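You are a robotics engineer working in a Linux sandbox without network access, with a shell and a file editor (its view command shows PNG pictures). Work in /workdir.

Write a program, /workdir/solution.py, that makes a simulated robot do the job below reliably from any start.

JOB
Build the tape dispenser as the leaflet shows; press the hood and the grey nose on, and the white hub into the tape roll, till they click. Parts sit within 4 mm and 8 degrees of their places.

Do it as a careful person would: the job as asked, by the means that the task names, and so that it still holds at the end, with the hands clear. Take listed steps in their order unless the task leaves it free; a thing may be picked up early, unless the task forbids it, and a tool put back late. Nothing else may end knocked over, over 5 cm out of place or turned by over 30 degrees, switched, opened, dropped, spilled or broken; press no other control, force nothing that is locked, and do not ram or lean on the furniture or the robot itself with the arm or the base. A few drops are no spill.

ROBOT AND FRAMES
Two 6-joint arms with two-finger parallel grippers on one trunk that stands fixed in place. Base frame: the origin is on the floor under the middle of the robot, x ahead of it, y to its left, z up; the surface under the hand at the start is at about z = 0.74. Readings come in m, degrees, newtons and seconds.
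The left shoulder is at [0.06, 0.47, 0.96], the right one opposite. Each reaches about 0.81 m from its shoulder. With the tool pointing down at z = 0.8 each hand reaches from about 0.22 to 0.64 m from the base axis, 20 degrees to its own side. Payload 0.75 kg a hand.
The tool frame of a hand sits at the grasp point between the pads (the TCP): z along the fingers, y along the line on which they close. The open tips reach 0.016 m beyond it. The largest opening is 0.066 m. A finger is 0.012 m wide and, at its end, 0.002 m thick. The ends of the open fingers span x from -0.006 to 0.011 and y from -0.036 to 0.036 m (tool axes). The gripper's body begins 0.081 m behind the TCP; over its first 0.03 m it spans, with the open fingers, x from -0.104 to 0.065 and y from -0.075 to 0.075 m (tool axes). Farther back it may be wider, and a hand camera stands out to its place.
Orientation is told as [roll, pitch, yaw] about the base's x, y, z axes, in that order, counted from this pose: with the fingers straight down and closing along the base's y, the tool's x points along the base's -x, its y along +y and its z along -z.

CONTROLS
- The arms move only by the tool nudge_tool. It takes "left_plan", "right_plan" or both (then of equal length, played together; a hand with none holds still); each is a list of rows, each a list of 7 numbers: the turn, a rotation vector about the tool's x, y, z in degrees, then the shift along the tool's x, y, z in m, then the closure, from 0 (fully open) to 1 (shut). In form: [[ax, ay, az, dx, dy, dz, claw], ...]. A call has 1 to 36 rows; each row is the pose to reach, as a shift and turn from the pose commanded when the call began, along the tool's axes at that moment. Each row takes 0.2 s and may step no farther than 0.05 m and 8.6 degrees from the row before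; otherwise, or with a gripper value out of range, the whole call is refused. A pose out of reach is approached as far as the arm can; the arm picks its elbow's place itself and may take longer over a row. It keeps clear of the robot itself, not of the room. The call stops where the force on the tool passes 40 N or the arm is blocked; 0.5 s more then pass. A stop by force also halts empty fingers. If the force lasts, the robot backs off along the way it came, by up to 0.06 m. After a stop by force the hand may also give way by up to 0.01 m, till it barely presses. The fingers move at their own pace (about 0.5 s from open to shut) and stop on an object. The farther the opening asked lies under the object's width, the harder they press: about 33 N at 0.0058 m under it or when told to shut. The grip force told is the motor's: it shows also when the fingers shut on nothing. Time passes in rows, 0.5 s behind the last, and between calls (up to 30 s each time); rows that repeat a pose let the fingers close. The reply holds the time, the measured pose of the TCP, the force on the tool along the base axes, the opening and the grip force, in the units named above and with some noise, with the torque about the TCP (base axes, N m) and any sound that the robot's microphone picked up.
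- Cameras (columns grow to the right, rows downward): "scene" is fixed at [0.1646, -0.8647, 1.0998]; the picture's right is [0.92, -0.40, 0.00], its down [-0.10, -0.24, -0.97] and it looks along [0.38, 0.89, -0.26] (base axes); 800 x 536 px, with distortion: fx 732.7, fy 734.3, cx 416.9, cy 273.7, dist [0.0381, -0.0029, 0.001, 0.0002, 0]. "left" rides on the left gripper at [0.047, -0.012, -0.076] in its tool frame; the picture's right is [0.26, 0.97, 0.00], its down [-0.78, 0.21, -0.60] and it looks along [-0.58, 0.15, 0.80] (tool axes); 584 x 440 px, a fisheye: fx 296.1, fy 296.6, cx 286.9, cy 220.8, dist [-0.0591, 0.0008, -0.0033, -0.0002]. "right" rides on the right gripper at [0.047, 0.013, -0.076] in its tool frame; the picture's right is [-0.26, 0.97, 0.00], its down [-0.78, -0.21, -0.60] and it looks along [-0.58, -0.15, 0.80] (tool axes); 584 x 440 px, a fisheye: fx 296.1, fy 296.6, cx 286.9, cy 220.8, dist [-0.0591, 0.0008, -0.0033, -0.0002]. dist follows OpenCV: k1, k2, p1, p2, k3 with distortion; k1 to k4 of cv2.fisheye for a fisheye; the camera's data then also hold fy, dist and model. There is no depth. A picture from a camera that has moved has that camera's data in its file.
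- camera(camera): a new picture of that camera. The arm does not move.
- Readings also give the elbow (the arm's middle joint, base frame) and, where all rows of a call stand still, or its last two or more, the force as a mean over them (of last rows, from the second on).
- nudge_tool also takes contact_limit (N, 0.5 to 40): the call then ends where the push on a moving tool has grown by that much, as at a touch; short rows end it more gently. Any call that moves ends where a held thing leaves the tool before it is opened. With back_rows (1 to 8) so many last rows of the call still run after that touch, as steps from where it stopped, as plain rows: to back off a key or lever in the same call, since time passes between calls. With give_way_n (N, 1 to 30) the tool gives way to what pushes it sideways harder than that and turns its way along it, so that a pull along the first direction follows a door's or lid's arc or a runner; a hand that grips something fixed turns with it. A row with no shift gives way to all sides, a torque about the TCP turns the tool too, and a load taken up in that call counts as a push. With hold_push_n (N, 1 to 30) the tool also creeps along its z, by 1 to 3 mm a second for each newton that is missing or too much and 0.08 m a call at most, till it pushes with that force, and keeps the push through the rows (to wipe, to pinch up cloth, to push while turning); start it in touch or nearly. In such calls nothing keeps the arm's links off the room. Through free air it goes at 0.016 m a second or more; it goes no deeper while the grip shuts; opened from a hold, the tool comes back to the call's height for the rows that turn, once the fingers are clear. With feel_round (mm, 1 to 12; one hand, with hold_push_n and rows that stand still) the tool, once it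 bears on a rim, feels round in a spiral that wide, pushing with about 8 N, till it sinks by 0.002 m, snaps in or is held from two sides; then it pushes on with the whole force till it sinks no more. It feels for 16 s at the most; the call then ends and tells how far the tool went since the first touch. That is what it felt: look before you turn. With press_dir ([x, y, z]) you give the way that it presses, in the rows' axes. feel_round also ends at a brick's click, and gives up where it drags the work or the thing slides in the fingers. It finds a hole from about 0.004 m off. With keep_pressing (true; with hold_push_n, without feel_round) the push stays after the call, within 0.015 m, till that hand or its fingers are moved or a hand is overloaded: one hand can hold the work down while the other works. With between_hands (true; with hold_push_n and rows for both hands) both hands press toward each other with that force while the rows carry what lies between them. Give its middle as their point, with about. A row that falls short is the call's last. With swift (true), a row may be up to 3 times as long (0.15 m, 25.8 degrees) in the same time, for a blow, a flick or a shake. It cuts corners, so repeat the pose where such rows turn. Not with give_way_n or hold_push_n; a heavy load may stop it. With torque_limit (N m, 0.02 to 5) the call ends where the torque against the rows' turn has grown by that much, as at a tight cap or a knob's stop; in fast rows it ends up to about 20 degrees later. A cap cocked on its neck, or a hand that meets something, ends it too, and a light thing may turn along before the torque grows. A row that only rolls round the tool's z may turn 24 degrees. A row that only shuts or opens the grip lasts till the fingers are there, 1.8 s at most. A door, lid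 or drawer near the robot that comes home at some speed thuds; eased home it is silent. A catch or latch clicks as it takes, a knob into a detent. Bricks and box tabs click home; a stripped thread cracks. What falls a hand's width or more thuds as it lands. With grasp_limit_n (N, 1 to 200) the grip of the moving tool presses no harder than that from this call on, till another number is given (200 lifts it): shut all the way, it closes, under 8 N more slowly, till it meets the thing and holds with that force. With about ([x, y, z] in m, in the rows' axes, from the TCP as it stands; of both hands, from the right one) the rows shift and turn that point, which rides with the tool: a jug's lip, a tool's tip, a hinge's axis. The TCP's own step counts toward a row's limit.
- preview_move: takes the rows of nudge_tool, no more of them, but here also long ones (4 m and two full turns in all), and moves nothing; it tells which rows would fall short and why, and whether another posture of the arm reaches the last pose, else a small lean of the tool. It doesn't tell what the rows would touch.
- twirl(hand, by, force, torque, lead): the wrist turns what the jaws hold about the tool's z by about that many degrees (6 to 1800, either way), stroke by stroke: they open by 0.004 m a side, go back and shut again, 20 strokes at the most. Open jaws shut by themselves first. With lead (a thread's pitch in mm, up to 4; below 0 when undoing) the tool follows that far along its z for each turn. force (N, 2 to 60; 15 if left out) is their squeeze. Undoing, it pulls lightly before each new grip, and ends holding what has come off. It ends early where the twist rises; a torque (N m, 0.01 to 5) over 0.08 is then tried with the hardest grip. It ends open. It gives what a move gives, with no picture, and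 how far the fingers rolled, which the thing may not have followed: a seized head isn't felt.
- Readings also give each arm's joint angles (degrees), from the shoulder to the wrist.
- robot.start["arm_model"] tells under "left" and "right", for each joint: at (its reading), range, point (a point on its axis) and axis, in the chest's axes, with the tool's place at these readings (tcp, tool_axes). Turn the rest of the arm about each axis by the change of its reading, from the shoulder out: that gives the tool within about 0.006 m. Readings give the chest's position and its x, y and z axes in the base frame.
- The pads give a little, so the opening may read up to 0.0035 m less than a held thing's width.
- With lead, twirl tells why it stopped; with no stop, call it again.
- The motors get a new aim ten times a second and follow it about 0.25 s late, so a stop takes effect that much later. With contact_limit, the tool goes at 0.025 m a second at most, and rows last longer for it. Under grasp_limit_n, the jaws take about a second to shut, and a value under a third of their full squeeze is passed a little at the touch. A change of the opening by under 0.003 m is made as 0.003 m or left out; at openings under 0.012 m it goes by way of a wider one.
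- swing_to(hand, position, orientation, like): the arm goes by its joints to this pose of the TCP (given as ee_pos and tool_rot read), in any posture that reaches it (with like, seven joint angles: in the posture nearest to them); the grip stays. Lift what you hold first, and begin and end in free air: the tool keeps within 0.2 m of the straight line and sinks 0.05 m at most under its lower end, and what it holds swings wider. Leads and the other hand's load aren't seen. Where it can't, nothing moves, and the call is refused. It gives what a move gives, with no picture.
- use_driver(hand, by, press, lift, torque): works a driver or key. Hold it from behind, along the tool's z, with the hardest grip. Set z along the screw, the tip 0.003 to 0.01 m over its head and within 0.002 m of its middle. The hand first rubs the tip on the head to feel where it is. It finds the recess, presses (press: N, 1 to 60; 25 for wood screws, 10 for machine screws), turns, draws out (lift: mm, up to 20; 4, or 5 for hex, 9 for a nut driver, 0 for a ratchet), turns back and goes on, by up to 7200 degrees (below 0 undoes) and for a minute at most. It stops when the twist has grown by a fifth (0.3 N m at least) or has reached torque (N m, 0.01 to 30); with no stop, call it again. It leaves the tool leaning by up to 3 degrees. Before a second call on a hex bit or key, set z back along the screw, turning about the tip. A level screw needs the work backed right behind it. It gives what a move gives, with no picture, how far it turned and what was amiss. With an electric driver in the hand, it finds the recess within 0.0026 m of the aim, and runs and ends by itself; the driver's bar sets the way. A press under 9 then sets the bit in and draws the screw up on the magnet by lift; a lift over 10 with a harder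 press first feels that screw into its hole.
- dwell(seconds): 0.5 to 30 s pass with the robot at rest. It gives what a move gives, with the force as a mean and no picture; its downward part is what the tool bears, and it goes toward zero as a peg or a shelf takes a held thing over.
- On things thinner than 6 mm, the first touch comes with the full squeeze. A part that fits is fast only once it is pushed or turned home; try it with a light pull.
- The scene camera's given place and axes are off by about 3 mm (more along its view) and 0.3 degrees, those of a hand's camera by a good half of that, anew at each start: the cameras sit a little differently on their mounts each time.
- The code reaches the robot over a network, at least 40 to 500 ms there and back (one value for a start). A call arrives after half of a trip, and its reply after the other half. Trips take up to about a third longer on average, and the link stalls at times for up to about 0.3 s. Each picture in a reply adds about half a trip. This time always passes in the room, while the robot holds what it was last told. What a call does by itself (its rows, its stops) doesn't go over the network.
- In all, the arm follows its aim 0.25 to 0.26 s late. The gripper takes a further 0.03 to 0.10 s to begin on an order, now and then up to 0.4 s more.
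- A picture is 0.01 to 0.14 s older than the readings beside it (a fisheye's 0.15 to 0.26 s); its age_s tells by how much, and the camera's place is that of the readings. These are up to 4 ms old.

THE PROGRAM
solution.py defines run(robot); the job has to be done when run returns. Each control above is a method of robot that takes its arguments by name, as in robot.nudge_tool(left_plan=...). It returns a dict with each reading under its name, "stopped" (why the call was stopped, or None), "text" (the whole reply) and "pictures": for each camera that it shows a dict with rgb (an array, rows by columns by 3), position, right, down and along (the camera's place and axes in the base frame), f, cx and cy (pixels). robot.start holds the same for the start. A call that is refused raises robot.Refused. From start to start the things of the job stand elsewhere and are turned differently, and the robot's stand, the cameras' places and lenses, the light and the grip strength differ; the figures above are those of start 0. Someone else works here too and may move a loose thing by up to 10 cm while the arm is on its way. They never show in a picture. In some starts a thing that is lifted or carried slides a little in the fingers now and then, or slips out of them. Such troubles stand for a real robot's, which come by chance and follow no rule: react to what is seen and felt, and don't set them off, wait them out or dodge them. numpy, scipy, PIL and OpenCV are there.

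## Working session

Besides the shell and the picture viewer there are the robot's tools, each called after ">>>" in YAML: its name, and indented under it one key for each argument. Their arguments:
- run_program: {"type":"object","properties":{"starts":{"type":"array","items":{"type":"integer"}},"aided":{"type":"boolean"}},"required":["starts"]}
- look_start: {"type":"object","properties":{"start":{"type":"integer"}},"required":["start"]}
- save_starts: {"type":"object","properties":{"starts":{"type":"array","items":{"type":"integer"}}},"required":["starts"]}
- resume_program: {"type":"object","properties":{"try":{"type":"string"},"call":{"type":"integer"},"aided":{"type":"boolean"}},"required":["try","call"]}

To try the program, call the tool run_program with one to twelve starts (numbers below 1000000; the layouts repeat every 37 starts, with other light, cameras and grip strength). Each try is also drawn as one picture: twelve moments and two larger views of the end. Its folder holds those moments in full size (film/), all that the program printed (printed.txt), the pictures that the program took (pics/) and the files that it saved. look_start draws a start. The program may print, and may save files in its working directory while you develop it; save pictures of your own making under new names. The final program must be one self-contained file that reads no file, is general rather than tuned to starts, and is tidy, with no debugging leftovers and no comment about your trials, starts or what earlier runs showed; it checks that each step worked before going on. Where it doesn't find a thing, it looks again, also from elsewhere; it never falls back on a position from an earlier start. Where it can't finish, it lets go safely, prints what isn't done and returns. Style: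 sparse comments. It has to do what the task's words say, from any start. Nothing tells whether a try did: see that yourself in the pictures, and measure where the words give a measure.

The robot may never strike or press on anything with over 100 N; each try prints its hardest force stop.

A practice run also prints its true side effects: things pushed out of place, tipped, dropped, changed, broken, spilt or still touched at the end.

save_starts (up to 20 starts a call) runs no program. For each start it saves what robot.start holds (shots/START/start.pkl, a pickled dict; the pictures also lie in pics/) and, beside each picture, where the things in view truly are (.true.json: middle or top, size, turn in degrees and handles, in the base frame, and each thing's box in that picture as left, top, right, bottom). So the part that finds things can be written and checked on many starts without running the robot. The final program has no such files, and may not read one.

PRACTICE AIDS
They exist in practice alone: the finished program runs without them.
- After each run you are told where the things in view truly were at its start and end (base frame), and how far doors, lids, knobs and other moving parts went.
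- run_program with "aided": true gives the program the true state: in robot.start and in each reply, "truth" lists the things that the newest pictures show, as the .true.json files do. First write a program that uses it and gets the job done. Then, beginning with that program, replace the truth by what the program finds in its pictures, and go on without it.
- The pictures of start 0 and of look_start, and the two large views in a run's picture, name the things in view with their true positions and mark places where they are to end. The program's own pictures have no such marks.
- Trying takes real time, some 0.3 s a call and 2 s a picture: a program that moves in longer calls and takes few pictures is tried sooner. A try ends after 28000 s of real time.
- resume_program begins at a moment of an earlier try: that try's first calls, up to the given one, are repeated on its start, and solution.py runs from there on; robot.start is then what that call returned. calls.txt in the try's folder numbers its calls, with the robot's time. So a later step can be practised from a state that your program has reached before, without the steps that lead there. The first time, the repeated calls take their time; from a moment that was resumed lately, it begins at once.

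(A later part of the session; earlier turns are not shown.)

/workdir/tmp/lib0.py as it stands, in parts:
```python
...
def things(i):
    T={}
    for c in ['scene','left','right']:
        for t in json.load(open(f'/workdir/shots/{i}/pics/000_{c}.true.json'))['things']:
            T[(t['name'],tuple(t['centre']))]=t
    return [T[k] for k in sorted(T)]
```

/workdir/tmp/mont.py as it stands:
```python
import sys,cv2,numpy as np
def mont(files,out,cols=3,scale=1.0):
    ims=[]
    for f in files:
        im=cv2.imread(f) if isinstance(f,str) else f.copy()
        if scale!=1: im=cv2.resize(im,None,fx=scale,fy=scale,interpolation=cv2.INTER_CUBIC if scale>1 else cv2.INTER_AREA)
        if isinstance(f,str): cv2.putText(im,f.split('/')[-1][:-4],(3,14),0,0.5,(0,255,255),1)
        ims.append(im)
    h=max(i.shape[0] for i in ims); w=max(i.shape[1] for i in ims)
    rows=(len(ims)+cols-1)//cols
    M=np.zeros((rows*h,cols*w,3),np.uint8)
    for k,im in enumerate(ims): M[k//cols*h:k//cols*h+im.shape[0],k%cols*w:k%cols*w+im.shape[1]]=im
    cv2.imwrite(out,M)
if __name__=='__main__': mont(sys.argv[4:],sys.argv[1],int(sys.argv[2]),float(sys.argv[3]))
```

```bash
cd /workdir && cat src/i_job.py; cat tmp/rec.py tmp/p_job.py
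```

```text
# ---------------------------------------------------------------- the job

SURVEY = {"right": [(-70, -270), (20, -90)], "left": [(-110, 130), (50, 30)]}
SURVEY_SHIFTS = [(0, 0), (-70, 60), (50, -70)]
SQUEEZE = 4.2 * MM
CARRYING = 0.12


class Failure(Exception):
    """The job can't go on."""


class Job:
    def __init__(self, robot):
        self.robot, self.bench = robot, Bench(robot)
        self.planner, self.overview, self.surveyed = Planner(self.bench), [], False

    def get_bearings(self):
        """Finds the board and the leaflet, and how each arm and its camera truly stand."""
        robot, bench = self.robot, self.bench
        scene = View(robot.start["pictures"]["scene"])
        origin = bench.find_board(scene)
        arms = [Arm(robot, side, HERE if origin is None else origin) for side in PARKED]
        hidden = origin is None
        if hidden:
            for arm in arms:
                arm.swing(arm.chain.solve(PARKED[arm.side]))
            scene = View(robot.camera(camera="scene")["pictures"]["scene"])
            origin = bench.find_board(scene)
        if origin is None:
            raise Trouble("the work board is not in sight")
        bench.arms, bench.furniture, views = arms, [(PLATFORM, inv(origin))], []
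        for arm in arms:
            arm.to_work = inv(origin)
        for arm in arms:
            view = arm.picture() if hidden else arm.place_view(View(robot.start["pictures"][arm.side]))
            bench.align_camera(arm, [view])
            view.pose = arm.tool @ arm.mount
            bench.locate(arm, view)
            views.append(view)
        seen = [scene] + [v for v in views if v.located]
        if bench.find_leaflet(seen):
            bench.furniture.append((LEAFLET_STAND, bench.leaflet))
        for arm in arms:
            arm.swing(arm.chain.solve(PARKED[arm.side]))

    def look_at(self, arm, target, distance, direction, leeway=25):
        place = self.planner.viewpoint(arm, target, distance, direction, leeway)
        if place is None:
            return None
        self.planner.travel(arm, place)
        return self.bench.look(arm)

    def survey(self, turn=0):
        """Pictures of the whole work place from both hands; each turn is from elsewhere."""
        self.overview = []
        for arm in self.bench.arms:
            self.make_room(arm)
            spots, lean = np.array(SURVEY[arm.side]) + SURVEY_SHIFTS[turn], np.r_[np.array(SURVEY_SHIFTS[turn]) / 200 + (0.15, 0), -1]
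            views = [v for v in (self.look_at(arm, np.r_[spot, 0] * MM, 0.24, lean) for spot in spots) if v]
            if not self.surveyed:
                self.bench.align_camera(arm, views)
            self.overview += [v for v in views if v.located]
        self.surveyed = True

    def make_room(self, arm):
        for other in self.bench.arms:
            if other is not arm:
                self.planner.park(other)

    # -------------------------------------------------------- finding a part

    def candidates(self, part):
        fits = [self.bench.identify(part, place, self.overview) for place in self.bench.suspects(part, self.overview, 3)]
        trace(part.name, 'candidates', [(round(f.quality, 2), f.count, (apply(f.pose, part.kind.middle) * 1e3).round()) for f in fits if f])  # DEV
        return sorted((f for f in fits if f and f.quality > 0.3), key=lambda f: -f.quality * min(1, f.count / 80))

    def inspect(self, part):
        """Looks at the place of a part from near by and from two sides. Tells whether it is there."""
        bench, place, views = self.bench, part.middle, []
        arm = min(bench.arms, key=lambda a: np.linalg.norm(apply(a.to_work, a.chain.shoulder) - place))
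        self.make_room(arm)
        outward = unit((place - apply(arm.to_work, arm.chain.shoulder)) * (1, 1, 0))
        axis = part.pose[:3, 2] if part is bench.nose and abs(part.pose[2, 2]) < 0.7 else np.cross(Z, outward)
        for sign in SIGNS:
            view = self.look_at(arm, place, 0.125 + part.kind.radius, sign * 0.7 * axis + 0.2 * outward - Z, 36)
            views += [view] if view and view.located else []
        fit = bench.identify(part, place, views)
        trace(' inspect', len(views), fit and (round(fit.quality, 2), fit.count, fmt(difference(fit.pose, part.pose, place))))  # DEV
        part.sure = fit is not None and fit.quality > GOOD_FIT
        part.pose, part.views = (fit.pose, views) if part.sure else (None, [])
        return part.sure

    def find(self, part):
        if part.pose is not None and self.inspect(part):
            return
        for turn in range(len(SURVEY_SHIFTS)):
            self.survey(turn)
            for fit in self.candidates(part):
                part.pose = fit.pose
                if self.inspect(part):
                    return
        raise Failure(f"the {part.name} is not to be found")

    def take_stock(self):
        self.survey()
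        for part in (self.bench.hood, *self.bench.weights, self.bench.nose):
            for fit in self.candidates(part)[:1]:
                part.pose, part.views = fit.pose, self.overview
                part.sure = fit.quality > 0.68 and part is not self.bench.nose

    # -------------------------------------------------------- taking and leaving a part

    def confirm(self, part, view):
        """Corrects a part's pose by a new picture. Tells whether it was about where it was taken to be."""
        bench, before = self.bench, part.pose
        fit = bench.fit_part(part, before, [view], spread((1.5, 1.5, 0.7), (1, 1, 2)))
        trace('  confirm', round(fit.quality, 2), fit.count, fmt(difference(fit.pose, before, part.middle)), 'loc', round(view.fit.quality, 2))  # DEV
        if not view.located or fit.quality < GOOD_FIT:
            part.sure = False
            raise Trouble(f"the {part.name} is not where it was")
        part.pose = fit.pose

    def reach_for(self, arm, part, grasp, out):
        """Brings the open fingers round a part, from a little way out."""
        for attempt in range(3):
            tool = part.pose @ grasp.tool
            arm.approach(shifted(tool, out * 0.016), out)
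            arm.glide(tool, 0.025)
            self.bench.look(arm)
            miss = difference(inv(tool) @ arm.tool, HERE, TIP)
            trace('  at grasp', fmt(miss))  # DEV
            if np.abs(miss[:3]).max() < (1.5 + attempt) * MM:
                return
            arm.glide(shifted(tool, out * 0.03))
        raise Trouble(f"the {arm.side} hand does not get to the {part.name}")

    def close_on(self, arm, part, grasp):
        grip = inv(arm.tool) @ part.pose
        arm.set_gap(0)
        if not -SQUEEZE < arm.gap - grasp.width < 3 * MM:
            part.sure = False
            raise Trouble(f"the fingers missed the {part.name}")
        # The pads centre the part and square it up.
        settling = difference(inv(grasp.tool), grip, TIP) * (0, 1, 0, 0.7, 0, 0.7)
        part.grip, part.grasp, arm.held = motion(settling, TIP) @ grip, grasp, part

    def pick(self, arm, part, grasp):
        self.make_room(arm)
        tool = part.pose @ grasp.tool
        out = way_out(tool)
        self.planner.travel(arm, shifted(tool, out * 0.045), gap=self.planner.opening(part, grasp))
        self.confirm(part, self.bench.look(arm))
        self.reach_for(arm, part, grasp, out)
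        self.close_on(arm, part, grasp)
        self.watch(arm, (1.5, 0.6, 1.5), 1)
        arm.glide(shifted(arm.tool, Z * 0.04), 0.05)
        self.watch(arm)

    def watch(self, arm, shift=0.4, turn=0.3):
        """Looks where the hand is and how its part sits in it."""
        part = arm.held
        if arm.gap < part.grasp.width - SQUEEZE:
            raise Trouble(f"the {part.name} has slipped out")
        self.bench.fit_grip(arm, self.bench.look(arm), shift, turn)
        part.pose = arm.tool @ part.grip

    def let_go(self, arm):
        part = arm.held
        part.pose, part.grip, part.views, arm.held = arm.tool @ part.grip, None, [], None
        arm.set_gap(part.grasp.opening(8))
        arm.glide(shifted(arm.tool, way_out(arm.tool) * 0.04), free=False)

    def set_down(self, arm, place):
        part = arm.held
        self.planner.travel(arm, shifted(place, Z * 0.02) @ inv(part.grip), CARRYING)
        self.watch(arm)
        arm.approach(shifted(place, Z * 0.004) @ inv(part.grip), Z)
        arm.glide(shifted(place, Z * -MM) @ inv(part.grip), 0.02, free=False)
        self.let_go(arm)
        part.pose = level(part.pose @ inv(place)) @ place
        self.confirm(part, self.bench.look(arm))

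    def hand_over(self, giver, place, taker, grasp):
        part = giver.held
        self.planner.travel(giver, place @ inv(part.grip), CARRYING)
        self.watch(giver)
        tool = part.pose @ grasp.tool
        out = -tool[:3, 2]
        self.planner.travel(taker, shifted(tool, out * 0.05), gap=grasp.opening(24))
        for distance in (0.018, 0, None):
            view = self.bench.look(taker)
            fit = Fit([view], [(part.shape, part.pose)], self.bench.things() + view.others[:-1], spread(3, 2), part.middle, 2.5, 4)
            trace('  passing', round(fit.quality, 2), fit.count, fmt(difference(fit.move, HERE, part.middle)), 'loc', round(view.fit.quality, 2))  # DEV
            if fit.quality < 0.35:
                raise Trouble(f"the {taker.side} hand does not see the {part.name}")
            part.pose = taker.tool @ taker.mount @ inv(view.pose) @ part.kind.spun_like(fit.move @ part.pose, part.pose)
            if distance is not None:
                taker.approach(shifted(part.pose @ grasp.tool, out * distance), out)
        given = part.grasp
        self.close_on(taker, part, grasp)
        giver.held = None
        giver.set_gap(given.opening(12))
        giver.glide(shifted(giver.tool, giver.tool[:3, 2] * -0.05))
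        self.watch(taker, (1.5, 0.6, 1.5), 1.5)
        self.planner.park(giver)

    # -------------------------------------------------------- fitting a part

    def hover(self, arm, seat, over):
        """Lines the part up just above its seat."""
        part = arm.held
        for attempt in range(6):
            arm.approach(over(seat.depth + 2.5 * MM), Z)
            self.watch(arm)
            aim, points = over(seat.depth) @ part.grip, part.shape.points
            low = apply(aim, points)[:, 2]
            foot = points[low < low.min() + 4 * MM]
            miss = (apply(part.pose, foot) - apply(part.kind.spun_like(aim, part.pose), foot))[:, :2]
            trace('  hover', fmt(seat.miss(part, part.pose)), 'foot', (np.abs(miss).max(0) * 1e3), 'servo', fmt(arm.last_miss)[:3])  # DEV
            if np.abs(miss).max() < seat.play * (1 + attempt / 4):
                return

    def sink(self, arm, seat, over):
        """Lowers the part into its seat. Tells whether it went in."""
        part = arm.held

        def entered():
            trace('  sunk', fmt(seat.miss(part, arm.tool @ part.grip)), arm.force, arm.heard)  # DEV
            return seat.miss(part, arm.tool @ part.grip)[2] < seat.depth - 3 * MM

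        arm.glide(over(seat.depth - 6.5 * MM), 0.02, free=False)
        if not entered():
            arm.press(-Z, 8, 3, feel_round=3)
            if not entered():
                return False
        if not arm.heard:
            arm.glide(over(-0.5 * MM), 0.02, free=False)
        return entered()

    def press_home(self, arm):
        for force in (8, 14, 20, 25):
            if not arm.heard:
                went = arm.press(-Z, force, 8)
                trace('  press', force, round(went * 1e3, 1), arm.force, arm.heard)  # DEV
        return bool(arm.heard)

    def insert(self, arm, seat, goal):
        part, local = arm.held, inv(seat.host.pose) @ goal

        def over(height):
            return shifted(seat.host.pose @ local, Z * height) @ inv(part.grip)

        self.planner.travel(arm, over(seat.depth + 0.022), CARRYING)
        self.watch(arm)
        for _ in range(4):
            self.hover(arm, seat, over)
            arm.heard = ""
            if self.sink(arm, seat, over):
                break
            arm.glide(over(seat.depth + 0.018))
        else:
            raise Trouble(f"the {part.name} does not go in")
        clicked = seat.clicks and self.press_home(arm)
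        self.let_go(arm)
        part.pose = seat.host.pose @ local
        self.confirm(part, self.bench.look(arm))
        miss = seat.miss(part, part.pose)
        trace(' seated', fmt(miss), clicked)  # DEV
        if np.linalg.norm(miss[:3]) > 3 * MM or np.linalg.norm(miss[3:]) > 6 * DEG or seat.clicks > clicked:
            raise Trouble(f"the {part.name} does not sit right")
        home = seat.host.pose @ local
        part.pose, part.seat = level(part.pose @ inv(home)) @ home, seat

    def recover(self):
        """Gets both hands clear of whatever they are at."""
        for arm in self.bench.arms:
            part = arm.held
            if part and arm.gap < part.grasp.width - SQUEEZE:
                part.pose, part.grip, part.sure, arm.held = None, None, False, None
            if arm.tool[2, 3] < 0.14:
                if not arm.held:
                    arm.set_gap(min(FULL_GAP, arm.gap + 8 * MM))
                arm.glide(shifted(arm.tool, (Z if arm.held else way_out(arm.tool)) * 0.03), free=False)

    def advance(self, part, seats):
        """Takes the next step that brings a part nearer to a seat."""
        if not part.sure:
            return self.find(part)
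        goals = [(seat, goal) for seat in seats for goal in seat.goals(part)]
        route = Route(self.planner, part, [goal for _, goal in goals])
        trace(part.name, 'route %.1f' % route.cost, [(a.side, round(g.width * 1e3), h, round(np.degrees(np.arccos(-(T @ g.tool)[2, 2])))) for a, g, h, T in route.legs])  # DEV
        if not route.legs:
            raise Failure(f"the {part.name} is out of reach")
        arm, grasp, how, place = route.legs[0]
        if arm.held is not part:
            self.pick(arm, part, grasp)
        elif how == "board":
            self.set_down(arm, place)
        elif how == "air":
            self.hand_over(arm, place, *route.legs[1][:2])
        else:
            self.insert(arm, next(seat for seat, goal in goals if goal is place), place)

    def install(self, part, seats):
        for _ in range(24):
            try:
                self.advance(part, [seat for seat in seats if all(p.seat is not seat for p in self.bench.parts)])
            except Trouble as trouble:
                print(f"{trouble}; trying again")
                self.recover()
            if part.seat:
                if part.seat.host in self.bench.built:
                    self.bench.built.append(part)
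                return
        raise Failure(f"the {part.name} could not be fitted")

    def build(self):
        bench = self.bench
        base, hood = bench.base, bench.hood
        self.get_bearings()
        self.take_stock()
        pockets = [Seat(base, at(0, y, 24), 16, 1) for y in (-38, -70)]
        for weight in bench.weights:
            self.install(weight, pockets)
        self.install(hood, [Seat(base, at(0, -54, 22), 20, 1, clicks=True)])
        self.install(bench.nose, [Seat(hood, at(0, -18, 38.5), 12, 0.7, clicks=True)])
        self.install(bench.roller, [Seat(hood, at(0, 16, 34.25), 10, 1.2)])
        slots = [Seat(base, at(x, 42, 47), 16, 0.6) for x in (19, -19)]
        for plate in bench.plates:
            self.install(plate, slots)
        self.install(bench.hub, [Seat(bench.roll, HERE, 14, 0.8, clicks=True)])
        wheel = Part("hub with the roll", bench.kinds["wheel"], bench.hub.pose)
        bench.parts[-2:] = [wheel]
        self.install(wheel, [Seat(base, at(0, 42, 75, QUARTER_Y), 16, 1)])
        for arm in bench.arms:
            self.planner.park(arm)


def run(robot):
    job = Job(robot)
    try:
        job.build()
        print("The tape dispenser is built.")
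    except (Trouble, Failure) as reason:
        print(f"Not finished: {reason}.")
import pickle, time, traceback
class Recorder:
    def __init__(self, robot):
        self.robot, self.start, self.log, self.Refused = robot, robot.start, [], robot.Refused
    def __getattr__(self, name):
        def call(**kw):
            r = getattr(self.robot, name)(**kw)
            self.log.append((name, kw, {k: ({c: {a: b for a, b in p.items() if a != 'rgb'} for c, p in v.items()} if k == 'pictures' else v) for k, v in r.items()}))
            return r
        return call
    def count(self): return '#%d/p%d'%(len(self.log),sum(l[0]=='camera' for l in self.log))
    def save(self, **more):
        st = {k: ({c: {a: b for a, b in p.items() if a != 'rgb'} for c, p in v.items()} if k == 'pictures' else v) for k, v in self.start.items()}
        pickle.dump(dict(start=st, log=self.log, **more), open('log.pkl', 'wb'))
np.set_printoptions(precision=2, suppress=True, linewidth=170)
def fmt(s): return np.r_[np.asarray(s)[:3]*1e3,np.degrees(np.asarray(s)[3:])]

MOVES=[]; REC=[]
def trace(*a): print(REC[0].count() if REC else '',*a)
def dev_run(robot, body):
    import sys
    robot=Recorder(robot); REC[:]=[robot]; out=sys.stdout; sys.stdout=open('trace.txt','w') if type(robot.robot).__name__!='Replay' else out
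    try: body(robot)
    except Exception: traceback.print_exc(file=sys.stdout)
    finally:
        robot.save(moves=MOVES)
        if sys.stdout is not out:
            sys.stdout.close(); sys.stdout=out; print('\n'.join(l[:110] for l in open('trace.txt').read().split('\n') if l and not l.startswith('#'))[-420:])
plain_run=run
def run(robot): dev_run(robot,plain_run)
```

```bash
cd /workdir && cat tmp/tplan.py; echo ------; cat tmp/rp.py; echo ------; cat tmp/dev.py; echo -----; cat tmp/lib0.py; echo ----; cat tmp/grab.py; ls runs tmp
```

```text
from dev import *
from lib0 import things
P=pickle.load(open('startposes.pkl','rb')); rng=np.random.default_rng(0)
def setup(i):
    s=pickle.load(open(f'../shots/{i}/start.pkl','rb')); T=things(i); W=pose(np.r_[[t for t in T if t['name']=='dispenser base'][0]['centre'][:2],0.749])
    rb=types.SimpleNamespace(start=s); b=Bench(rb); b.arms=[Arm(rb,side,W) for side in PARKED]; V=[]
    for a in b.arms: a.q=a.chain.solve(PARKED[a.side])
    for c in('scene','left','right'):
        v=View(s['pictures'][c]); v.pose=P[i,c][0]; v.set_balance(b.things()); V.append(v)
    b.furniture=[(PLATFORM,inv(W)),(NEIGHBOURS,HERE)]
    if b.find_leaflet(V): b.furniture.append((LEAFLET_STAND,b.leaflet))
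    ws=list(b.weights)
    for t in T:
        p=ws.pop() if 'iron' in t['name'] else b.hood if 'hood' in t['name'] else b.nose if 'nose' in t['name'] else None
        if p is None: continue
        c=np.array(t['centre'])-W[:3,3]; R=about_z((t['yaw']+90)*DEG); tilt=t['tilt']
        if tilt>=80: R=R@QUARTER_X; tilt-=90
        out=-Y if c[1]<-0.305 and abs(c[0]+0.04)<0.125 else X*np.sign(c[0]); R=rot(np.cross(Z,out)*tilt*DEG)@R
        p.pose=pose(c-R@p.kind.middle,R)
    return b,W
def desc(r,part):
    out=[]; place=part.pose
    for arm,g,how,T in r.legs:
        a,c=place@g.tool,T@g.tool; place=T
        out.append(f"{arm.side[0].upper()}{g.width*1e3:.0f}{'' if g.turn is None else 's%.0f'%np.degrees(np.linalg.norm(g.turn))}:{np.degrees(np.arccos(-a[2,2])):.0f}>{np.degrees(np.arccos(-c[2,2])):.0f}{how[0]}")
    return f'{r.cost:.1f} '+','.join(out)
if __name__=='__main__':
  done=set()
  for i in map(int,sys.argv[2:]):
    b,W=setup(i); pl=Planner(b); t0=time.time(); line=f'{i} {W[:2,3]}'
    def do(p,seats):
        global line
        G=[S@pose(R=R) for S in seats for R in p.kind.same]; r=Route(b,p,G); r=r if r.legs or p not in b.weights else Route(b,p,G,True); line+=f' | {p.name[:2]} '+desc(r,p); p.pose=r.legs[-1][3] if r.legs else seats[0]
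    pockets=[at(0,-38,24),at(0,-70,24)]
    if sys.argv[1] in 'aw':
        for w in sorted(b.weights,key=lambda w:-min(np.linalg.norm(w.middle-apply(a.to_work,a.chain.shoulder)) for a in b.arms)):
            do(w,pockets); pockets=[S for S in pockets if abs(S[1,3]-w.pose[1,3])>0.01]
        if sys.argv[1]=='a': do(b.hood,[at(0,-54,22)]); do(b.nose,[at(0,-72,60.5)])
    else:
        b.weights[0].pose,b.weights[1].pose=pockets; b.hood.pose=at(0,-54,22); b.nose.pose=at(0,-72,60.5)
        do(b.roller,[at(0,-38,59)]); slots=[at(x,42,47) for x in(-19,19)]
        for w in b.plates:
            do(w,slots); slots=[S for S in slots if abs(S[0,3]-w.pose[0,3])>0.01]
        do(b.hub,[b.roll.pose]); wheel=Part('wheel',b.kinds['wheel'],b.hub.pose); b.parts=b.parts[:-2]+[wheel]; do(wheel,[at(0,42,75,QUARTER_Y)])
    print(line,'%.0fs'%(time.time()-t0),flush=True)
------
"""replay(run, program=None): replays a run offline with that run's own solution.py (or current src + program); LOOKS holds every hand picture"""
from dev import *
import io,contextlib
def replay(run,program=None,stop=None,quiet=True):
    R=Replay(run,stop); G={'__name__':'x'}
    code=open(R.dir+'/solution.py').read() if program is None else ''.join(open(f).read() for f in sorted(glob.glob('/workdir/src/*.py'))+['/workdir/tmp/rec.py',program])
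    exec(compile(code,'sol','exec'),G); G['Recorder'].save=lambda s,**k:None
    LOOKS=[]; B=G['Bench']; old=B.locate
    def locate(self,arm,view,*a,**k):
        G['bench']=self; guess=view.pose; r=old(self,arm,view,*a,**k); LOOKS.append(types.SimpleNamespace(view=view,things=self.things(),others=self.clutter(arm),arm=arm,n=R.n,guess=guess,q=arm.q,held=arm.held)); return r
    B.locate=locate
    try:
        with contextlib.redirect_stdout(io.StringIO() if quiet else sys.stdout): G['run'](R)
    except EndOfLog: pass
    except Exception as e: print('replay error',repr(e))
    return G,LOOKS
def look_at_call(LOOKS,n): return min(LOOKS,key=lambda l:abs(l.n-n))
def overlay(l,scale=1.5,crop=None):
    v=l.view; im=show(v,l.things,l.others,scale=scale,crop=None)
    if l.held:
        h=v.hiding; v.hiding=h[:2]; c=Contour(v,[(h[2][0],v.pose@h[2][1])],l.things,2.5); v.hiding=h
        for p in (c.uv if c.count else []): cv2.circle(im,tuple(int(t) for t in ((p+0.5)*scale-0.5)*16),12,(0,255,255),-1,cv2.LINE_AA,4)
    if crop: x0,y0,x1,y1=[int(t*scale) for t in crop]; im=im[y0:y1,x0:x1]
    cv2.putText(im,f'#{l.n}',(3,14),0,0.5,(255,255,255)); return im
if __name__=='__main__':
    ns=[int(a) for a in sys.argv[2:]]; G,L=replay(sys.argv[1],stop=max(ns)+1); ims=[overlay(look_at_call(L,n),1.4 if len(ns)<3 else 1) for n in ns]
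    w=2 if len(ims)<5 else 3
    ims+=[ims[0]*0]*(-len(ims)%w if len(ims)>1 else 0); cv2.imwrite('/workdir/tmp/o.png',np.vstack([np.hstack(ims[i:i+w]) for i in range(0,len(ims),w)]))
------
import sys,json,glob,pickle,os,types,time
os.environ["OMP_NUM_THREADS"]=os.environ["OPENBLAS_NUM_THREADS"]="1"
import numpy as np,cv2; cv2.setNumThreads(1)
sys.path.insert(0,'/workdir/tmp')
from mont import mont
for f in sorted(glob.glob('/workdir/src/*.py')):
    exec(compile(open(f).read(),f,'exec'),globals())
MOVES=[]
def trace(*a): print(*a)
np.set_printoptions(precision=2,suppress=True,linewidth=170)
def loadpic(f):
    c=json.load(open(f[:-4]+'.json')); c['rgb']=cv2.imread(f)[...,::-1]; return c
def show(view,things,others=(),scale=2,step=3,crop=None,gamma=0.8,sup=True):
    im=(255*(view.rgb[...,::-1]/255.)**gamma).astype(np.uint8)
    im=cv2.resize(im,None,fx=scale,fy=scale,interpolation=cv2.INTER_CUBIC)
    c=Contour(view,things,others,step)
    if c.count:
        off,mer=c.find(3); s=(mer*np.exp(-0.5*off**2/(c.noise[:,None]**2+0.09))).max(1)
        for p,k in zip(c.uv,s):
            q=((p+0.5)*scale-0.5)*16
            cv2.circle(im,(int(q[0]),int(q[1])),14 if scale>1.5 else 8,(0,255,0) if k>0.3 else (0,0,255),-1,cv2.LINE_AA,4)
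        if crop=='auto':
            lo=c.uv.min(0);hi=c.uv.max(0);m=(lo+hi)/2;h=max(hi-lo)/2+12; crop=(m[0]-h,m[1]-h,m[0]+h,m[1]+h)
    if crop is not None and not isinstance(crop,str):
        x0,y0,x1,y1=[max(0,int(v*scale)) for v in crop]; im=im[y0:y1,x0:x1]
    return np.ascontiguousarray(im)
def fmt(s): return np.r_[np.asarray(s)[:3]*1e3,np.degrees(np.asarray(s)[3:])]
def plot(series,w=420,h=260,title=''):
    im=np.full((h,w,3),255,np.uint8)
    xs=np.concatenate([s[0] for s in series]); ys=np.concatenate([s[1] for s in series])
    x0,x1,y0,y1=xs.min(),xs.max(),ys.min(),ys.max()
    f=lambda x,y:(int(20+(x-x0)/(x1-x0+1e-9)*(w-30)),int(h-15-(y-y0)/(y1-y0+1e-9)*(h-40)))
    if y0<0<y1: cv2.line(im,f(x0,0),f(x1,0),(200,200,200))
    for s,col in zip(series,[(255,0,0),(0,0,255),(0,150,0),(200,0,200),(0,150,200),(0,0,0)]*3):
        P=[f(*p) for p in zip(s[0],s[1])]
        for p in P: cv2.circle(im,p,2,col,-1)
        if len(s)>2: cv2.polylines(im,[np.array(P)],False,col)
    cv2.putText(im,f'{title} x[{x0:.2f},{x1:.2f}] y[{y0:.2f},{y1:.2f}]',(3,14),0,0.45,(0,0,0)); return im
class EndOfLog(BaseException): pass
class Replay:
    class Refused(Exception): pass
    def __init__(self,run,stop=None):
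        self.dir=glob.glob(f'/workdir/runs/{run}')[0]; D=self.D=pickle.load(open(self.dir+'/log.pkl','rb')); self.start=D['start']; self.log=D['log']; self.n=0; self.stop=stop
        self.files={c:sorted(glob.glob(f'{self.dir}/pics/*_{c}.png'),key=lambda f:int(f.split('/')[-1].split('_')[0])) for c in('scene','left','right')}; self.fill(self.start,0)
    def fill(self,r,n):
        for c,p in r.get('pictures',{}).items(): p['rgb']=cv2.imread(self.files[c].pop(0))[...,::-1]
    def __getattr__(self,name):
        def call(**kw):
            if self.n>=len(self.log) or self.n==self.stop: raise EndOfLog
            nm,k,r=self.log[self.n]; self.n+=1
            if nm!=name: print('replay diverged at',self.n,nm,name); raise EndOfLog
            r=dict(r,pictures={c:dict(p) for c,p in r.get('pictures',{}).items()}); self.fill(r,self.n); return r
        return call
-----
import json,pickle,numpy as np
def things(i):
    T={}
    for c in ['scene','left','right']:
        for t in json.load(open(f'/workdir/shots/{i}/pics/000_{c}.true.json'))['things']:
            T[(t['name'],tuple(t['centre']))]=t
    return [T[k] for k in sorted(T)]
----
"""grab.py RUN: replays and stores every hand view (pose, things) in runs/RUN/looks.pkl for offline work"""
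from rp import *
def grab(run,stop=None):
    G,L=replay(run,stop=stop); names={id(G[k]):k for k in G if isinstance(G[k],G['Shape'])}; names.update({id(f):f'FINGERS[{i}]' for i,f in enumerate(G['FINGERS'])})
    enc=lambda th:[(names[id(s)],T) for s,T in th]
    out=[dict(n=l.n,side=l.arm.side,pose=l.view.pose,balance=l.view.balance,hiding=enc(l.view.hiding),things=enc(l.things),others=enc(l.others),located=l.view.located,
        pic=dict(f=l.view.focal[0],fy=l.view.focal[1],cx=l.view.middle[0],cy=l.view.middle[1],dist=l.view.dist,model='fisheye',right=X,down=Y,along=Z,position=X,rgb=l.view.rgb.astype(np.uint8))) for l in L]
    pickle.dump(out,open(glob.glob(f'../runs/{run}')[0]+'/looks.pkl','wb'))
def views(run):
    out=[]
    for d in pickle.load(open(glob.glob(f'/workdir/runs/{run}')[0]+'/looks.pkl','rb')):
        dec=lambda th:[(eval(s),T) for s,T in th]; v=View(d['pic']); v.pose,v.balance,v.hiding,v.things,v.others,v.located,v.n,v.side=d['pose'],d['balance'],dec(d['hiding']),dec(d['things']),dec(d['others']),d['located'],d['n'],d['side']; out.append(v)
    return out
def crop(v,P,half,size=200,things=None,others=(),gamma=0.8):
    uv=v.pixels(P); h=half*v.focal[0]/np.linalg.norm(v.pose[:3,3]-P); s=size/(2*h)
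    A=np.array([[s,0,size/2-s*uv[0]],[0,s,size/2-s*uv[1]]]); im=cv2.warpAffine((255*(v.rgb[...,::-1]/255.)**gamma).astype(np.uint8),A,(size,size),flags=cv2.INTER_CUBIC)
    if things:
        c=Contour(v,things,others,2)
        if c.count:
            off,mer=c.find(3); sup=(mer*np.exp(-0.5*off**2/(c.noise[:,None]**2+0.09))).max(1)
            for p,k in zip(c.uv,sup): cv2.circle(im,tuple(int(t) for t in (A@np.r_[p,1])*16),14,(0,255,0) if k>0.3 else (0,0,255),-1,cv2.LINE_AA,4)
    cv2.putText(im,f'#{getattr(v,"n","")}',(2,12),0,0.4,(255,255,0)); return im
def sheet(ims,w,f='o.png'):
    ims=list(ims)+[ims[0]*0]*(-len(ims)%w); cv2.imwrite(f,np.vstack([np.hstack(ims[i:i+w]) for i in range(0,len(ims),w)]))
if __name__=='__main__':
    grab(sys.argv[1],int(sys.argv[2]) if len(sys.argv)>2 else None)
runs:
003_start7
004_start4
005_start17
005_start23
005_start4
005_start9
006_start17
006_start4
007_start4
008_start4
009_start4
010_start4
011_start1
011_start19
012_start4
013_start10
013_start30
013_start4

tmp:
a.png
a1.txt
a2.txt
b.png
ba.py
data.py
dbg_nose.py
dev.py
fing.py
geo.py
grab.py
lib0.py
mont.py
mv.py
mv2.py
o.png
o1.txt
o2.txt
p_grip.py
p_ident.py
p_ilc.py
p_job.py
p_servo.py
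p_servo2.py
p_survey.py
p_x1.py
poses.pkl
rec.py
rect.py
rp.py
s1.py
s2.py
sc0.png
sc12.png
sc16.png
sc4.png
sc8.png
st.py
startposes.pkl
t.py
t2.py
t3.py
t4.py
t5.py
t6.py
tplan.py
truetool.pkl
```

View /workdir/start0/pics/000_scene.png

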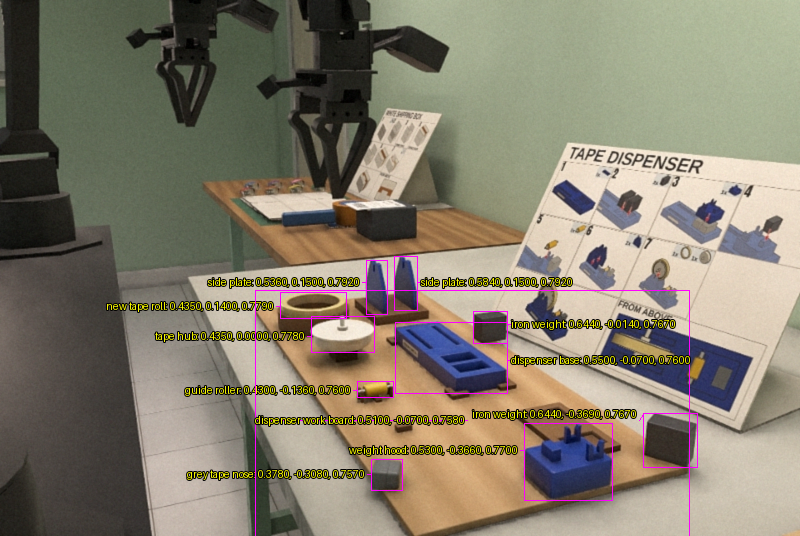

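```bash
cd /workdir/tmp && (time python3 tplan.py a $(seq 0 2 36) > a1.txt 2>&1) 2>&1 | grep real & cd /workdir/tmp && (time python3 tplan.py a $(seq 1 2 36) > a2.txt 2>&1) 2>&1 | grep real; wait; cd /workdir/tmp; sort -n a1.txt a2.txt
```

```text
real	1m26.712s
real	1m28.947s
0 [ 0.55 -0.07] | we inf  | we 1.0 R40:20>20s | ho 2.6 R48:20>20s | no 3.8 R25:40>50s 1s
1 [0.5  0.08] | we 10.8 L45s16:40>40b,L40:30>30s | we 9.8 R24:45>60b,R40:40>40s | ho 5.9 R48:0>0b,R48:40>40s | no 7.0 R25:20>70s 4s
2 [ 0.55 -0.07] | we 1.3 R24:30>30s | we 1.4 R40:20>20s | ho 2.0 R48:20>20s | no 5.8 R25:40>50s 2s
3 [0.5  0.03] | we 2.4 R40:30>30s | we 5.7 R40:30>60s | ho 1.2 R48:40>40s | no 7.5 L25:0>0b,R25:40>50s 3s
4 [0.45 0.08] | we 1.7 R40:30>30s | we 0.6 L40:20>20s | ho 3.3 R48:20>20s | no 3.7 R25:40>50s 2s
5 [ 0.5  -0.02] | we 2.8 R24:30>30s | we 1.3 R40:20>20s | ho 0.7 R48:20>20s | no 7.5 R25:5>30b,R25:40>50s 4s
6 [0.5  0.03] | we inf  | we 2.0 R40:30>30s | ho 4.6 R48:30>20s | no 7.3 R25:0>0b,R25:40>50s 3s
7 [0.5  0.03] | we 3.3 R40:40>40s | we 2.6 R40:30>30s | ho 1.4 R48:30>30s | no 7.8 L25:10>10b,R25:40>50s 3s
8 [ 0.5  -0.02] | we 2.8 R40:40>40s | we 7.2 R24:37>50b,R40:20>20s | ho 0.7 R48:24>30s | no 4.8 R25:30>60s 2s
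9 [ 0.55 -0.02] | we 1.3 R24:30>30s | we 3.8 R40:30>30s | ho 2.4 R48:30>30s | no 6.0 R25:20>70s 2s
10 [ 0.45 -0.02] | we 1.0 R40:20>20s | we 0.5 R40:10>10s | ho 0.5 R48:10>10s | no 5.7 R25:20>70s 3s
11 [0.5  0.03] | we 2.6 R40:40>40s | we 5.5 R40:0>0b,R40:50>40s | ho 1.3 R48:40>40s | no 7.3 L25:0>0b,R25:40>50s 3s
12 [0.45 0.03] | we 6.9 R40:30>30b,R40:50>40s | we 0.9 R40:20>20s | ho 1.4 R48:10>10s | no 7.3 L25:0>0b,R25:40>50s 5s
13 [ 0.5  -0.02] | we 7.2 L24:40>40b,R40:20>20s | we 1.8 R40:28>40s | ho 0.8 R48:16>20s | no 10.9 L25:0>0b,R25:40>50s 3s
14 [0.45 0.08] | we 3.5 L40:33>40s | we 3.1 R40:40>40s | ho 4.0 R48:37>30s | no 5.3 R25:20>70s 3s
15 [0.5  0.03] | we 7.7 L24:30>50s | we 2.6 R40:20>20s | ho 4.2 R48:10>10b,R48:40>40s | no 6.0 R25:20>70s 4s
16 [0.55 0.03] | we inf  | we inf  | ho 4.4 R48:40>40s | no 9.1 L25:10>10b,R25:40>50s 3s
17 [0.45 0.03] | we 2.8 R40:40>40s | we 1.2 R40:20>20s | ho 1.0 R48:20>20s | no 7.7 R25:0>0b,R25:40>50s 4s
18 [0.55 0.03] | we 13.7 R45s8:40>40b,R40:50>40s | we inf  | ho 5.2 R48:40>40s | no 6.4 R25:20>70s 3s
19 [ 0.5  -0.02] | we 1.9 R24:29>40s | we 3.6 R40:46>50s | ho 0.8 R48:20>20s | no 6.7 R25:36>80s 3s
20 [ 0.55 -0.07] | we 2.8 R24:40>40s | we 4.5 R24:20>20b,R40:30>30s | ho 2.6 R48:20>20s | no 4.2 R25:40>50s 2s
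21 [0.5  0.03] | we 6.2 L24:30>30b,R40:30>30s | we 6.4 R24:39>50b,R40:40>40s | ho 1.4 R48:30>30s | no 3.8 R25:40>50s 3s
22 [0.5  0.03] | we 7.5 R36:20>20b,R40:50>40s | we 4.7 R40:30>30s | ho 1.2 R48:40>40s | no 8.7 R25:0>0b,R25:40>50s 4s
23 [0.55 0.08] | we inf  | we inf  | ho 11.1 R48:18>10b,L48:40>40s | no 11.2 R25:10>10b,R25:30>60s 3s
24 [ 0.55 -0.02] | we 9.0 L40:40>40b,R24:30>30s | we 9.2 R24:50>50b,R40:40>40s | ho 2.0 R48:40>40s | no 4.0 R25:40>50s 2s
25 [ 0.5  -0.02] | we 1.4 R24:22>40s | we 0.7 R40:20>20s | ho 1.8 R48:10>10s | no 2.3 R25:40>50s 2s
26 [ 0.55 -0.02] | we 16.4 L38s24:50>50b,R24:30>30s | we 15.8 R36s16:45>60b,R40:30>30s | ho 2.9 R48:30>30s | no inf  3s
27 [0.5  0.03] | we 2.3 R40:30>30s | we 2.2 R40:40>40s | ho 4.2 R48:0>0b,R48:40>40s | no 7.3 L25:0>0b,R25:40>50s 4s
28 [ 0.45 -0.07] | we inf  | we 0.6 R40:20>20s | ho 0.8 R48:10>10s | no 7.7 R25:0>0b,R25:40>50s 4s
29 [0.55 0.03] | we 10.6 R40:40>50b,R24:40>40s | we inf  | ho 4.4 R48:40>40s | no 4.8 R25:40>50s 2s
30 [ 0.45 -0.02] | we 4.6 L40:20>20b,R40:10>10s | we 0.5 R40:16>10s | ho 1.0 R48:0>0s | no 8.3 R25:0>0b,R25:40>50s 4s
31 [0.45 0.03] | we 2.1 R40:40>40s | we 6.5 R40:20>20b,R40:40>50s | ho 0.6 R48:20>20s | no 4.3 R25:40>50s 3s
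32 [0.5  0.08] | we 8.8 R40:40>40b,L40:50>40s | we 4.7 L40:40>40s | ho 2.9 R48:29>40s | no 3.9 R25:40>50s 2s
33 [ 0.5  -0.02] | we 1.2 R40:20>20s | we 1.1 R40:20>20s | ho 0.8 R48:30>30s | no 7.4 R25:0>0b,R25:40>50s 4s
34 [ 0.5  -0.07] | we 2.2 R24:26>40s | we 0.4 R40:10>10s | ho 0.5 R48:10>10s | no 3.7 R25:40>50s 2s
35 [ 0.5  -0.02] | we 6.9 R40:30>30b,R40:50>40s | we 1.3 R40:20>20s | ho 0.8 R48:29>20s | no 7.5 R25:0>0b,R25:40>50s 4s
36 [ 0.55 -0.02] | we 16.9 L46s24:50>50b,R24:30>30s | we 7.9 R40:51>60s | ho 1.7 R48:28>40s | no 8.4 R25:0>0b,R25:40>50s 4s
```

```bash
cd /workdir/tmp && python3 -c "
from lib0 import things
import numpy as np
for i in range(37):
    T=things(i); b=[t for t in T if t['name']=='dispenser base'][0]['centre']
    s=f'{i:2d} B({b[0]:.2f},{b[1]:.2f})'
    for t in T:
        if any(k in t['name'] for k in ('iron','nose','hood')):
            c=np.array(t['centre']); w=(c-[b[0],b[1],0.749])*1e3
            r=min(np.hypot(c[0]-0.06,c[1]-y) for y in(-.47,.47))
            s+=f\" | {t['name'].split()[-1][:2]} {w[0]:4.0f},{w[1]:4.0f},{w[2]:3.0f} y{t['yaw']:4.0f} t{t['tilt']:3.0f} r{r:.2f}\"
    print(s)
"
```

```text
 0 B(0.55,-0.07) | no -172,-238,  8 y -19 t 90 r0.36 | we   94,-299, 18 y-148 t  0 r0.59 | we   94,  56, 18 y  92 t  0 r0.74 | ho  -20,-296, 21 y 180 t  0 r0.48
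 1 B(0.50,0.08) | no    6,-356, -1 y  10 t 90 r0.49 | we   76, -62, 18 y-178 t  0 r0.69 | we  118,-216, 14 y  75 t 16 r0.65 | ho  -71,-264, 21 y  60 t  0 r0.47
 2 B(0.55,-0.07) | no -176, -61,  8 y   0 t 90 r0.46 | we   57,-336,  9 y 102 t  0 r0.55 | we   71,-140, 18 y -35 t  0 r0.62 | ho  -51,-241, 21 y 168 t  0 r0.47
 3 B(0.50,0.03) | no -203,  57, -1 y-130 t 90 r0.45 | we  123,-206,  9 y-158 t  0 r0.64 | we  133,-295,  3 y -31 t 90 r0.61 | ho -134,-210, 21 y 120 t  0 r0.42
 4 B(0.45,0.08) | no   -4,-357, -1 y 119 t 90 r0.43 | we   80, 119, 18 y  50 t  0 r0.54 | we   86, -95, 18 y  29 t  0 r0.66 | ho  -80,-182, 21 y-107 t  0 r0.48
 5 B(0.50,-0.02) | no -192,-233,  4 y-179 t115 r0.33 | we   72, -23, 18 y 151 t  0 r0.67 | we  115,-189,  9 y-179 t  0 r0.61 | ho  -41,-185, 21 y  96 t  0 r0.48
 6 B(0.50,0.03) | no  -21,-207,  8 y  25 t 90 r0.51 | we  121, -97, 14 y  66 t 16 r0.69 | we  125,-165,  9 y  14 t  0 r0.66 | ho -190,-219, 19 y 146 t 11 r0.38
 7 B(0.50,0.03) | no -118, -13,  8 y 128 t 90 r0.56 | we   48,-300, 18 y -21 t  0 r0.53 | we   92, -66, 18 y  47 t  0 r0.69 | ho -139,-213, 21 y  95 t  0 r0.42
 8 B(0.50,-0.02) | no -142,-238,  8 y  35 t 90 r0.37 | we   98, -37, 18 y  66 t  0 r0.68 | we  119,-142, 14 y-105 t 14 r0.64 | ho -197, -96, 18 y -43 t 10 r0.43
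 9 B(0.55,-0.02) | no -149,-157,  8 y -33 t 90 r0.45 | we   81,-208, 18 y -31 t  0 r0.62 | we   94,-276, 18 y -19 t  0 r0.61 | ho  -50,-242, 21 y  99 t  0 r0.49
10 B(0.45,-0.02) | no   13,-376, -1 y -75 t 90 r0.41 | we   53,-138, 18 y 136 t  0 r0.54 | we   95, -68, 18 y  64 t  0 r0.62 | ho -128,-141, 21 y   4 t  0 r0.41
11 B(0.50,0.03) | no -210,  34, -1 y  -8 t 90 r0.47 | we   19,-350,  3 y 150 t 90 r0.48 | we   97, -85, 18 y  18 t  0 r0.68 | ho -127,-293, 21 y  77 t  0 r0.38
12 B(0.45,0.03) | no -180,  18,  8 y-157 t 90 r0.47 | we   81,-266, 18 y 141 t  0 r0.53 | we  132, -95,  3 y  16 t 90 r0.66 | ho  -62,-173, 21 y-153 t  0 r0.46
13 B(0.50,-0.02) | no  -29, 132,  8 y -66 t 90 r0.55 | we   86,  35, 18 y  33 t  0 r0.70 | we  113,-165, 15 y-138 t 19 r0.62 | ho -205, -91, 17 y  47 t  8 r0.43
14 B(0.45,0.08) | no -148, -18,  8 y -99 t 90 r0.47 | we   60,-131, 18 y -19 t  0 r0.61 | we  115, -39, 14 y 124 t 16 r0.66 | ho  -29,-339, 18 y-133 t  9 r0.42
15 B(0.50,0.03) | no -213, -15, -1 y -14 t 90 r0.51 | we   55,-296, 18 y-168 t  0 r0.54 | we  110,  41, 15 y  75 t 21 r0.68 | ho -156,-315, 21 y-121 t  0 r0.34
16 B(0.55,0.03) | no -149, -27,  8 y  92 t 90 r0.58 | we  114, -65, 14 y 128 t 17 r0.74 | we  133,  92,  3 y -22 t 90 r0.71 | ho -152,-267, 21 y  99 t  0 r0.41
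17 B(0.45,0.03) | no -181,-269,  8 y-170 t 90 r0.31 | we   28,-133, 18 y  52 t  0 r0.56 | we   88, -27, 18 y  76 t  0 r0.67 | ho  -62,-159, 21 y  46 t  0 r0.47
18 B(0.55,0.03) | no -202,-216, -1 y  22 t 90 r0.40 | we   82, -93, 18 y -80 t  0 r0.70 | we  126,-172,  3 y   1 t 90 r0.70 | ho -123,-220, 21 y 103 t  0 r0.46
19 B(0.50,-0.02) | no -109,-333,  4 y -83 t116 r0.35 | we  119,-152, 14 y 124 t 14 r0.63 | we  122,-267, 13 y-111 t 15 r0.59 | ho -175,-262, 21 y -61 t  0 r0.32
20 B(0.55,-0.07) | no -147,-111,  8 y  94 t 90 r0.45 | we   87, -58, 18 y 102 t  0 r0.67 | we   88,-235, 18 y -78 t  0 r0.60 | ho  -53,-180, 21 y  36 t  0 r0.49
21 B(0.50,0.03) | no  -28,-223,  8 y -55 t 90 r0.50 | we   78,  22, 18 y-121 t  0 r0.67 | we  113,-204, 15 y 137 t 18 r0.63 | ho -145,-242, 21 y  16 t  0 r0.39
22 B(0.50,0.03) | no   -2,-139,  8 y -31 t 90 r0.57 | we   81,-268, 18 y  17 t  0 r0.57 | we  138,-225,  3 y -43 t 90 r0.64 | ho -162,-284, 21 y -45 t  0 r0.35
23 B(0.55,0.08) | no -112,-118,  8 y  60 t 90 r0.57 | we   82, 102, 18 y  42 t  0 r0.64 | we   99,-123, 18 y 172 t  0 r0.73 | ho -201,-206, 18 y 137 t  9 r0.45
24 B(0.55,-0.02) | no  -61,-109,  8 y-102 t 90 r0.55 | we   90,  85, 18 y 146 t  0 r0.71 | we   94, -87, 18 y 149 t  0 r0.69 | ho -157,-286, 21 y  83 t  0 r0.37
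25 B(0.50,-0.02) | no -135,-332,  4 y -96 t 90 r0.33 | we   30,-250, 20 y -90 t  0 r0.51 | we  115,-209, 14 y  91 t 18 r0.61 | ho  -43,-314, 21 y 164 t  0 r0.42
26 B(0.55,-0.02) | no -209, 178, -1 y-174 t 90 r0.42 | we   95,  88, 18 y  98 t  0 r0.71 | we  121,-116, 13 y -99 t 15 r0.70 | ho  -33,-196, 21 y -72 t  0 r0.52
27 B(0.50,0.03) | no -213,  15, -1 y  37 t 90 r0.48 | we   25,-306, 18 y 110 t  0 r0.50 | we   81,-131, 18 y  32 t  0 r0.64 | ho -151,-306, 21 y-157 t  0 r0.35
28 B(0.45,-0.07) | no -151,-200,  8 y-118 t 90 r0.31 | we   71, -21, 18 y  68 t  0 r0.60 | we  135, 106,  3 y  17 t 90 r0.68 | ho -134,-258, 21 y 178 t  0 r0.29
29 B(0.55,0.03) | no   20,-384, -1 y 115 t 90 r0.52 | we   84,-113, 18 y 158 t  0 r0.69 | we  133,-181,  3 y  29 t 90 r0.70 | ho -176,-264, 21 y -66 t  0 r0.39
30 B(0.45,-0.02) | no  -60, -32,  8 y  78 t 90 r0.53 | we   31,-334, 15 y-157 t 17 r0.44 | we   94, 133, 18 y -24 t  0 r0.60 | ho  -75,-280, 21 y 165 t  0 r0.36
31 B(0.45,0.03) | no  -38,-176,  8 y -27 t 90 r0.48 | we   87, -55, 18 y  80 t  0 r0.65 | we  138,-199,  3 y  13 t 90 r0.61 | ho  -40,-248, 21 y  77 t  0 r0.43
32 B(0.50,0.08) | no -111,-261,  8 y -86 t 90 r0.44 | we   95, -38, 18 y -57 t  0 r0.69 | we  133,-169,  3 y  10 t 90 r0.69 | ho -193,-177, 19 y  13 t 11 r0.45
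33 B(0.50,-0.02) | no -169,-233,  8 y 176 t 90 r0.35 | we   48,-312, 18 y -41 t  0 r0.51 | we  118,-290,  9 y  18 t  0 r0.58 | ho  -39,-294, 21 y 144 t  0 r0.43
34 B(0.50,-0.07) | no -214,-177, -1 y -36 t 90 r0.32 | we   49,-305, 18 y-110 t  0 r0.50 | we  121, -81, 13 y -77 t 15 r0.65 | ho  -54,-172, 21 y  33 t  0 r0.45
35 B(0.50,-0.02) | no -212,-196, -1 y 179 t 90 r0.34 | we   89,-252, 18 y -50 t  0 r0.56 | we  131,-171,  3 y  41 t 90 r0.64 | ho -152,-323, 19 y -29 t 14 r0.31
36 B(0.55,-0.02) | no   18,-289,  8 y   6 t 90 r0.53 | we   87,  93, 18 y-161 t  0 r0.70 | we  108,-224, 16 y-120 t 23 r0.64 | ho -127,-334, 18 y  94 t 12 r0.38
```

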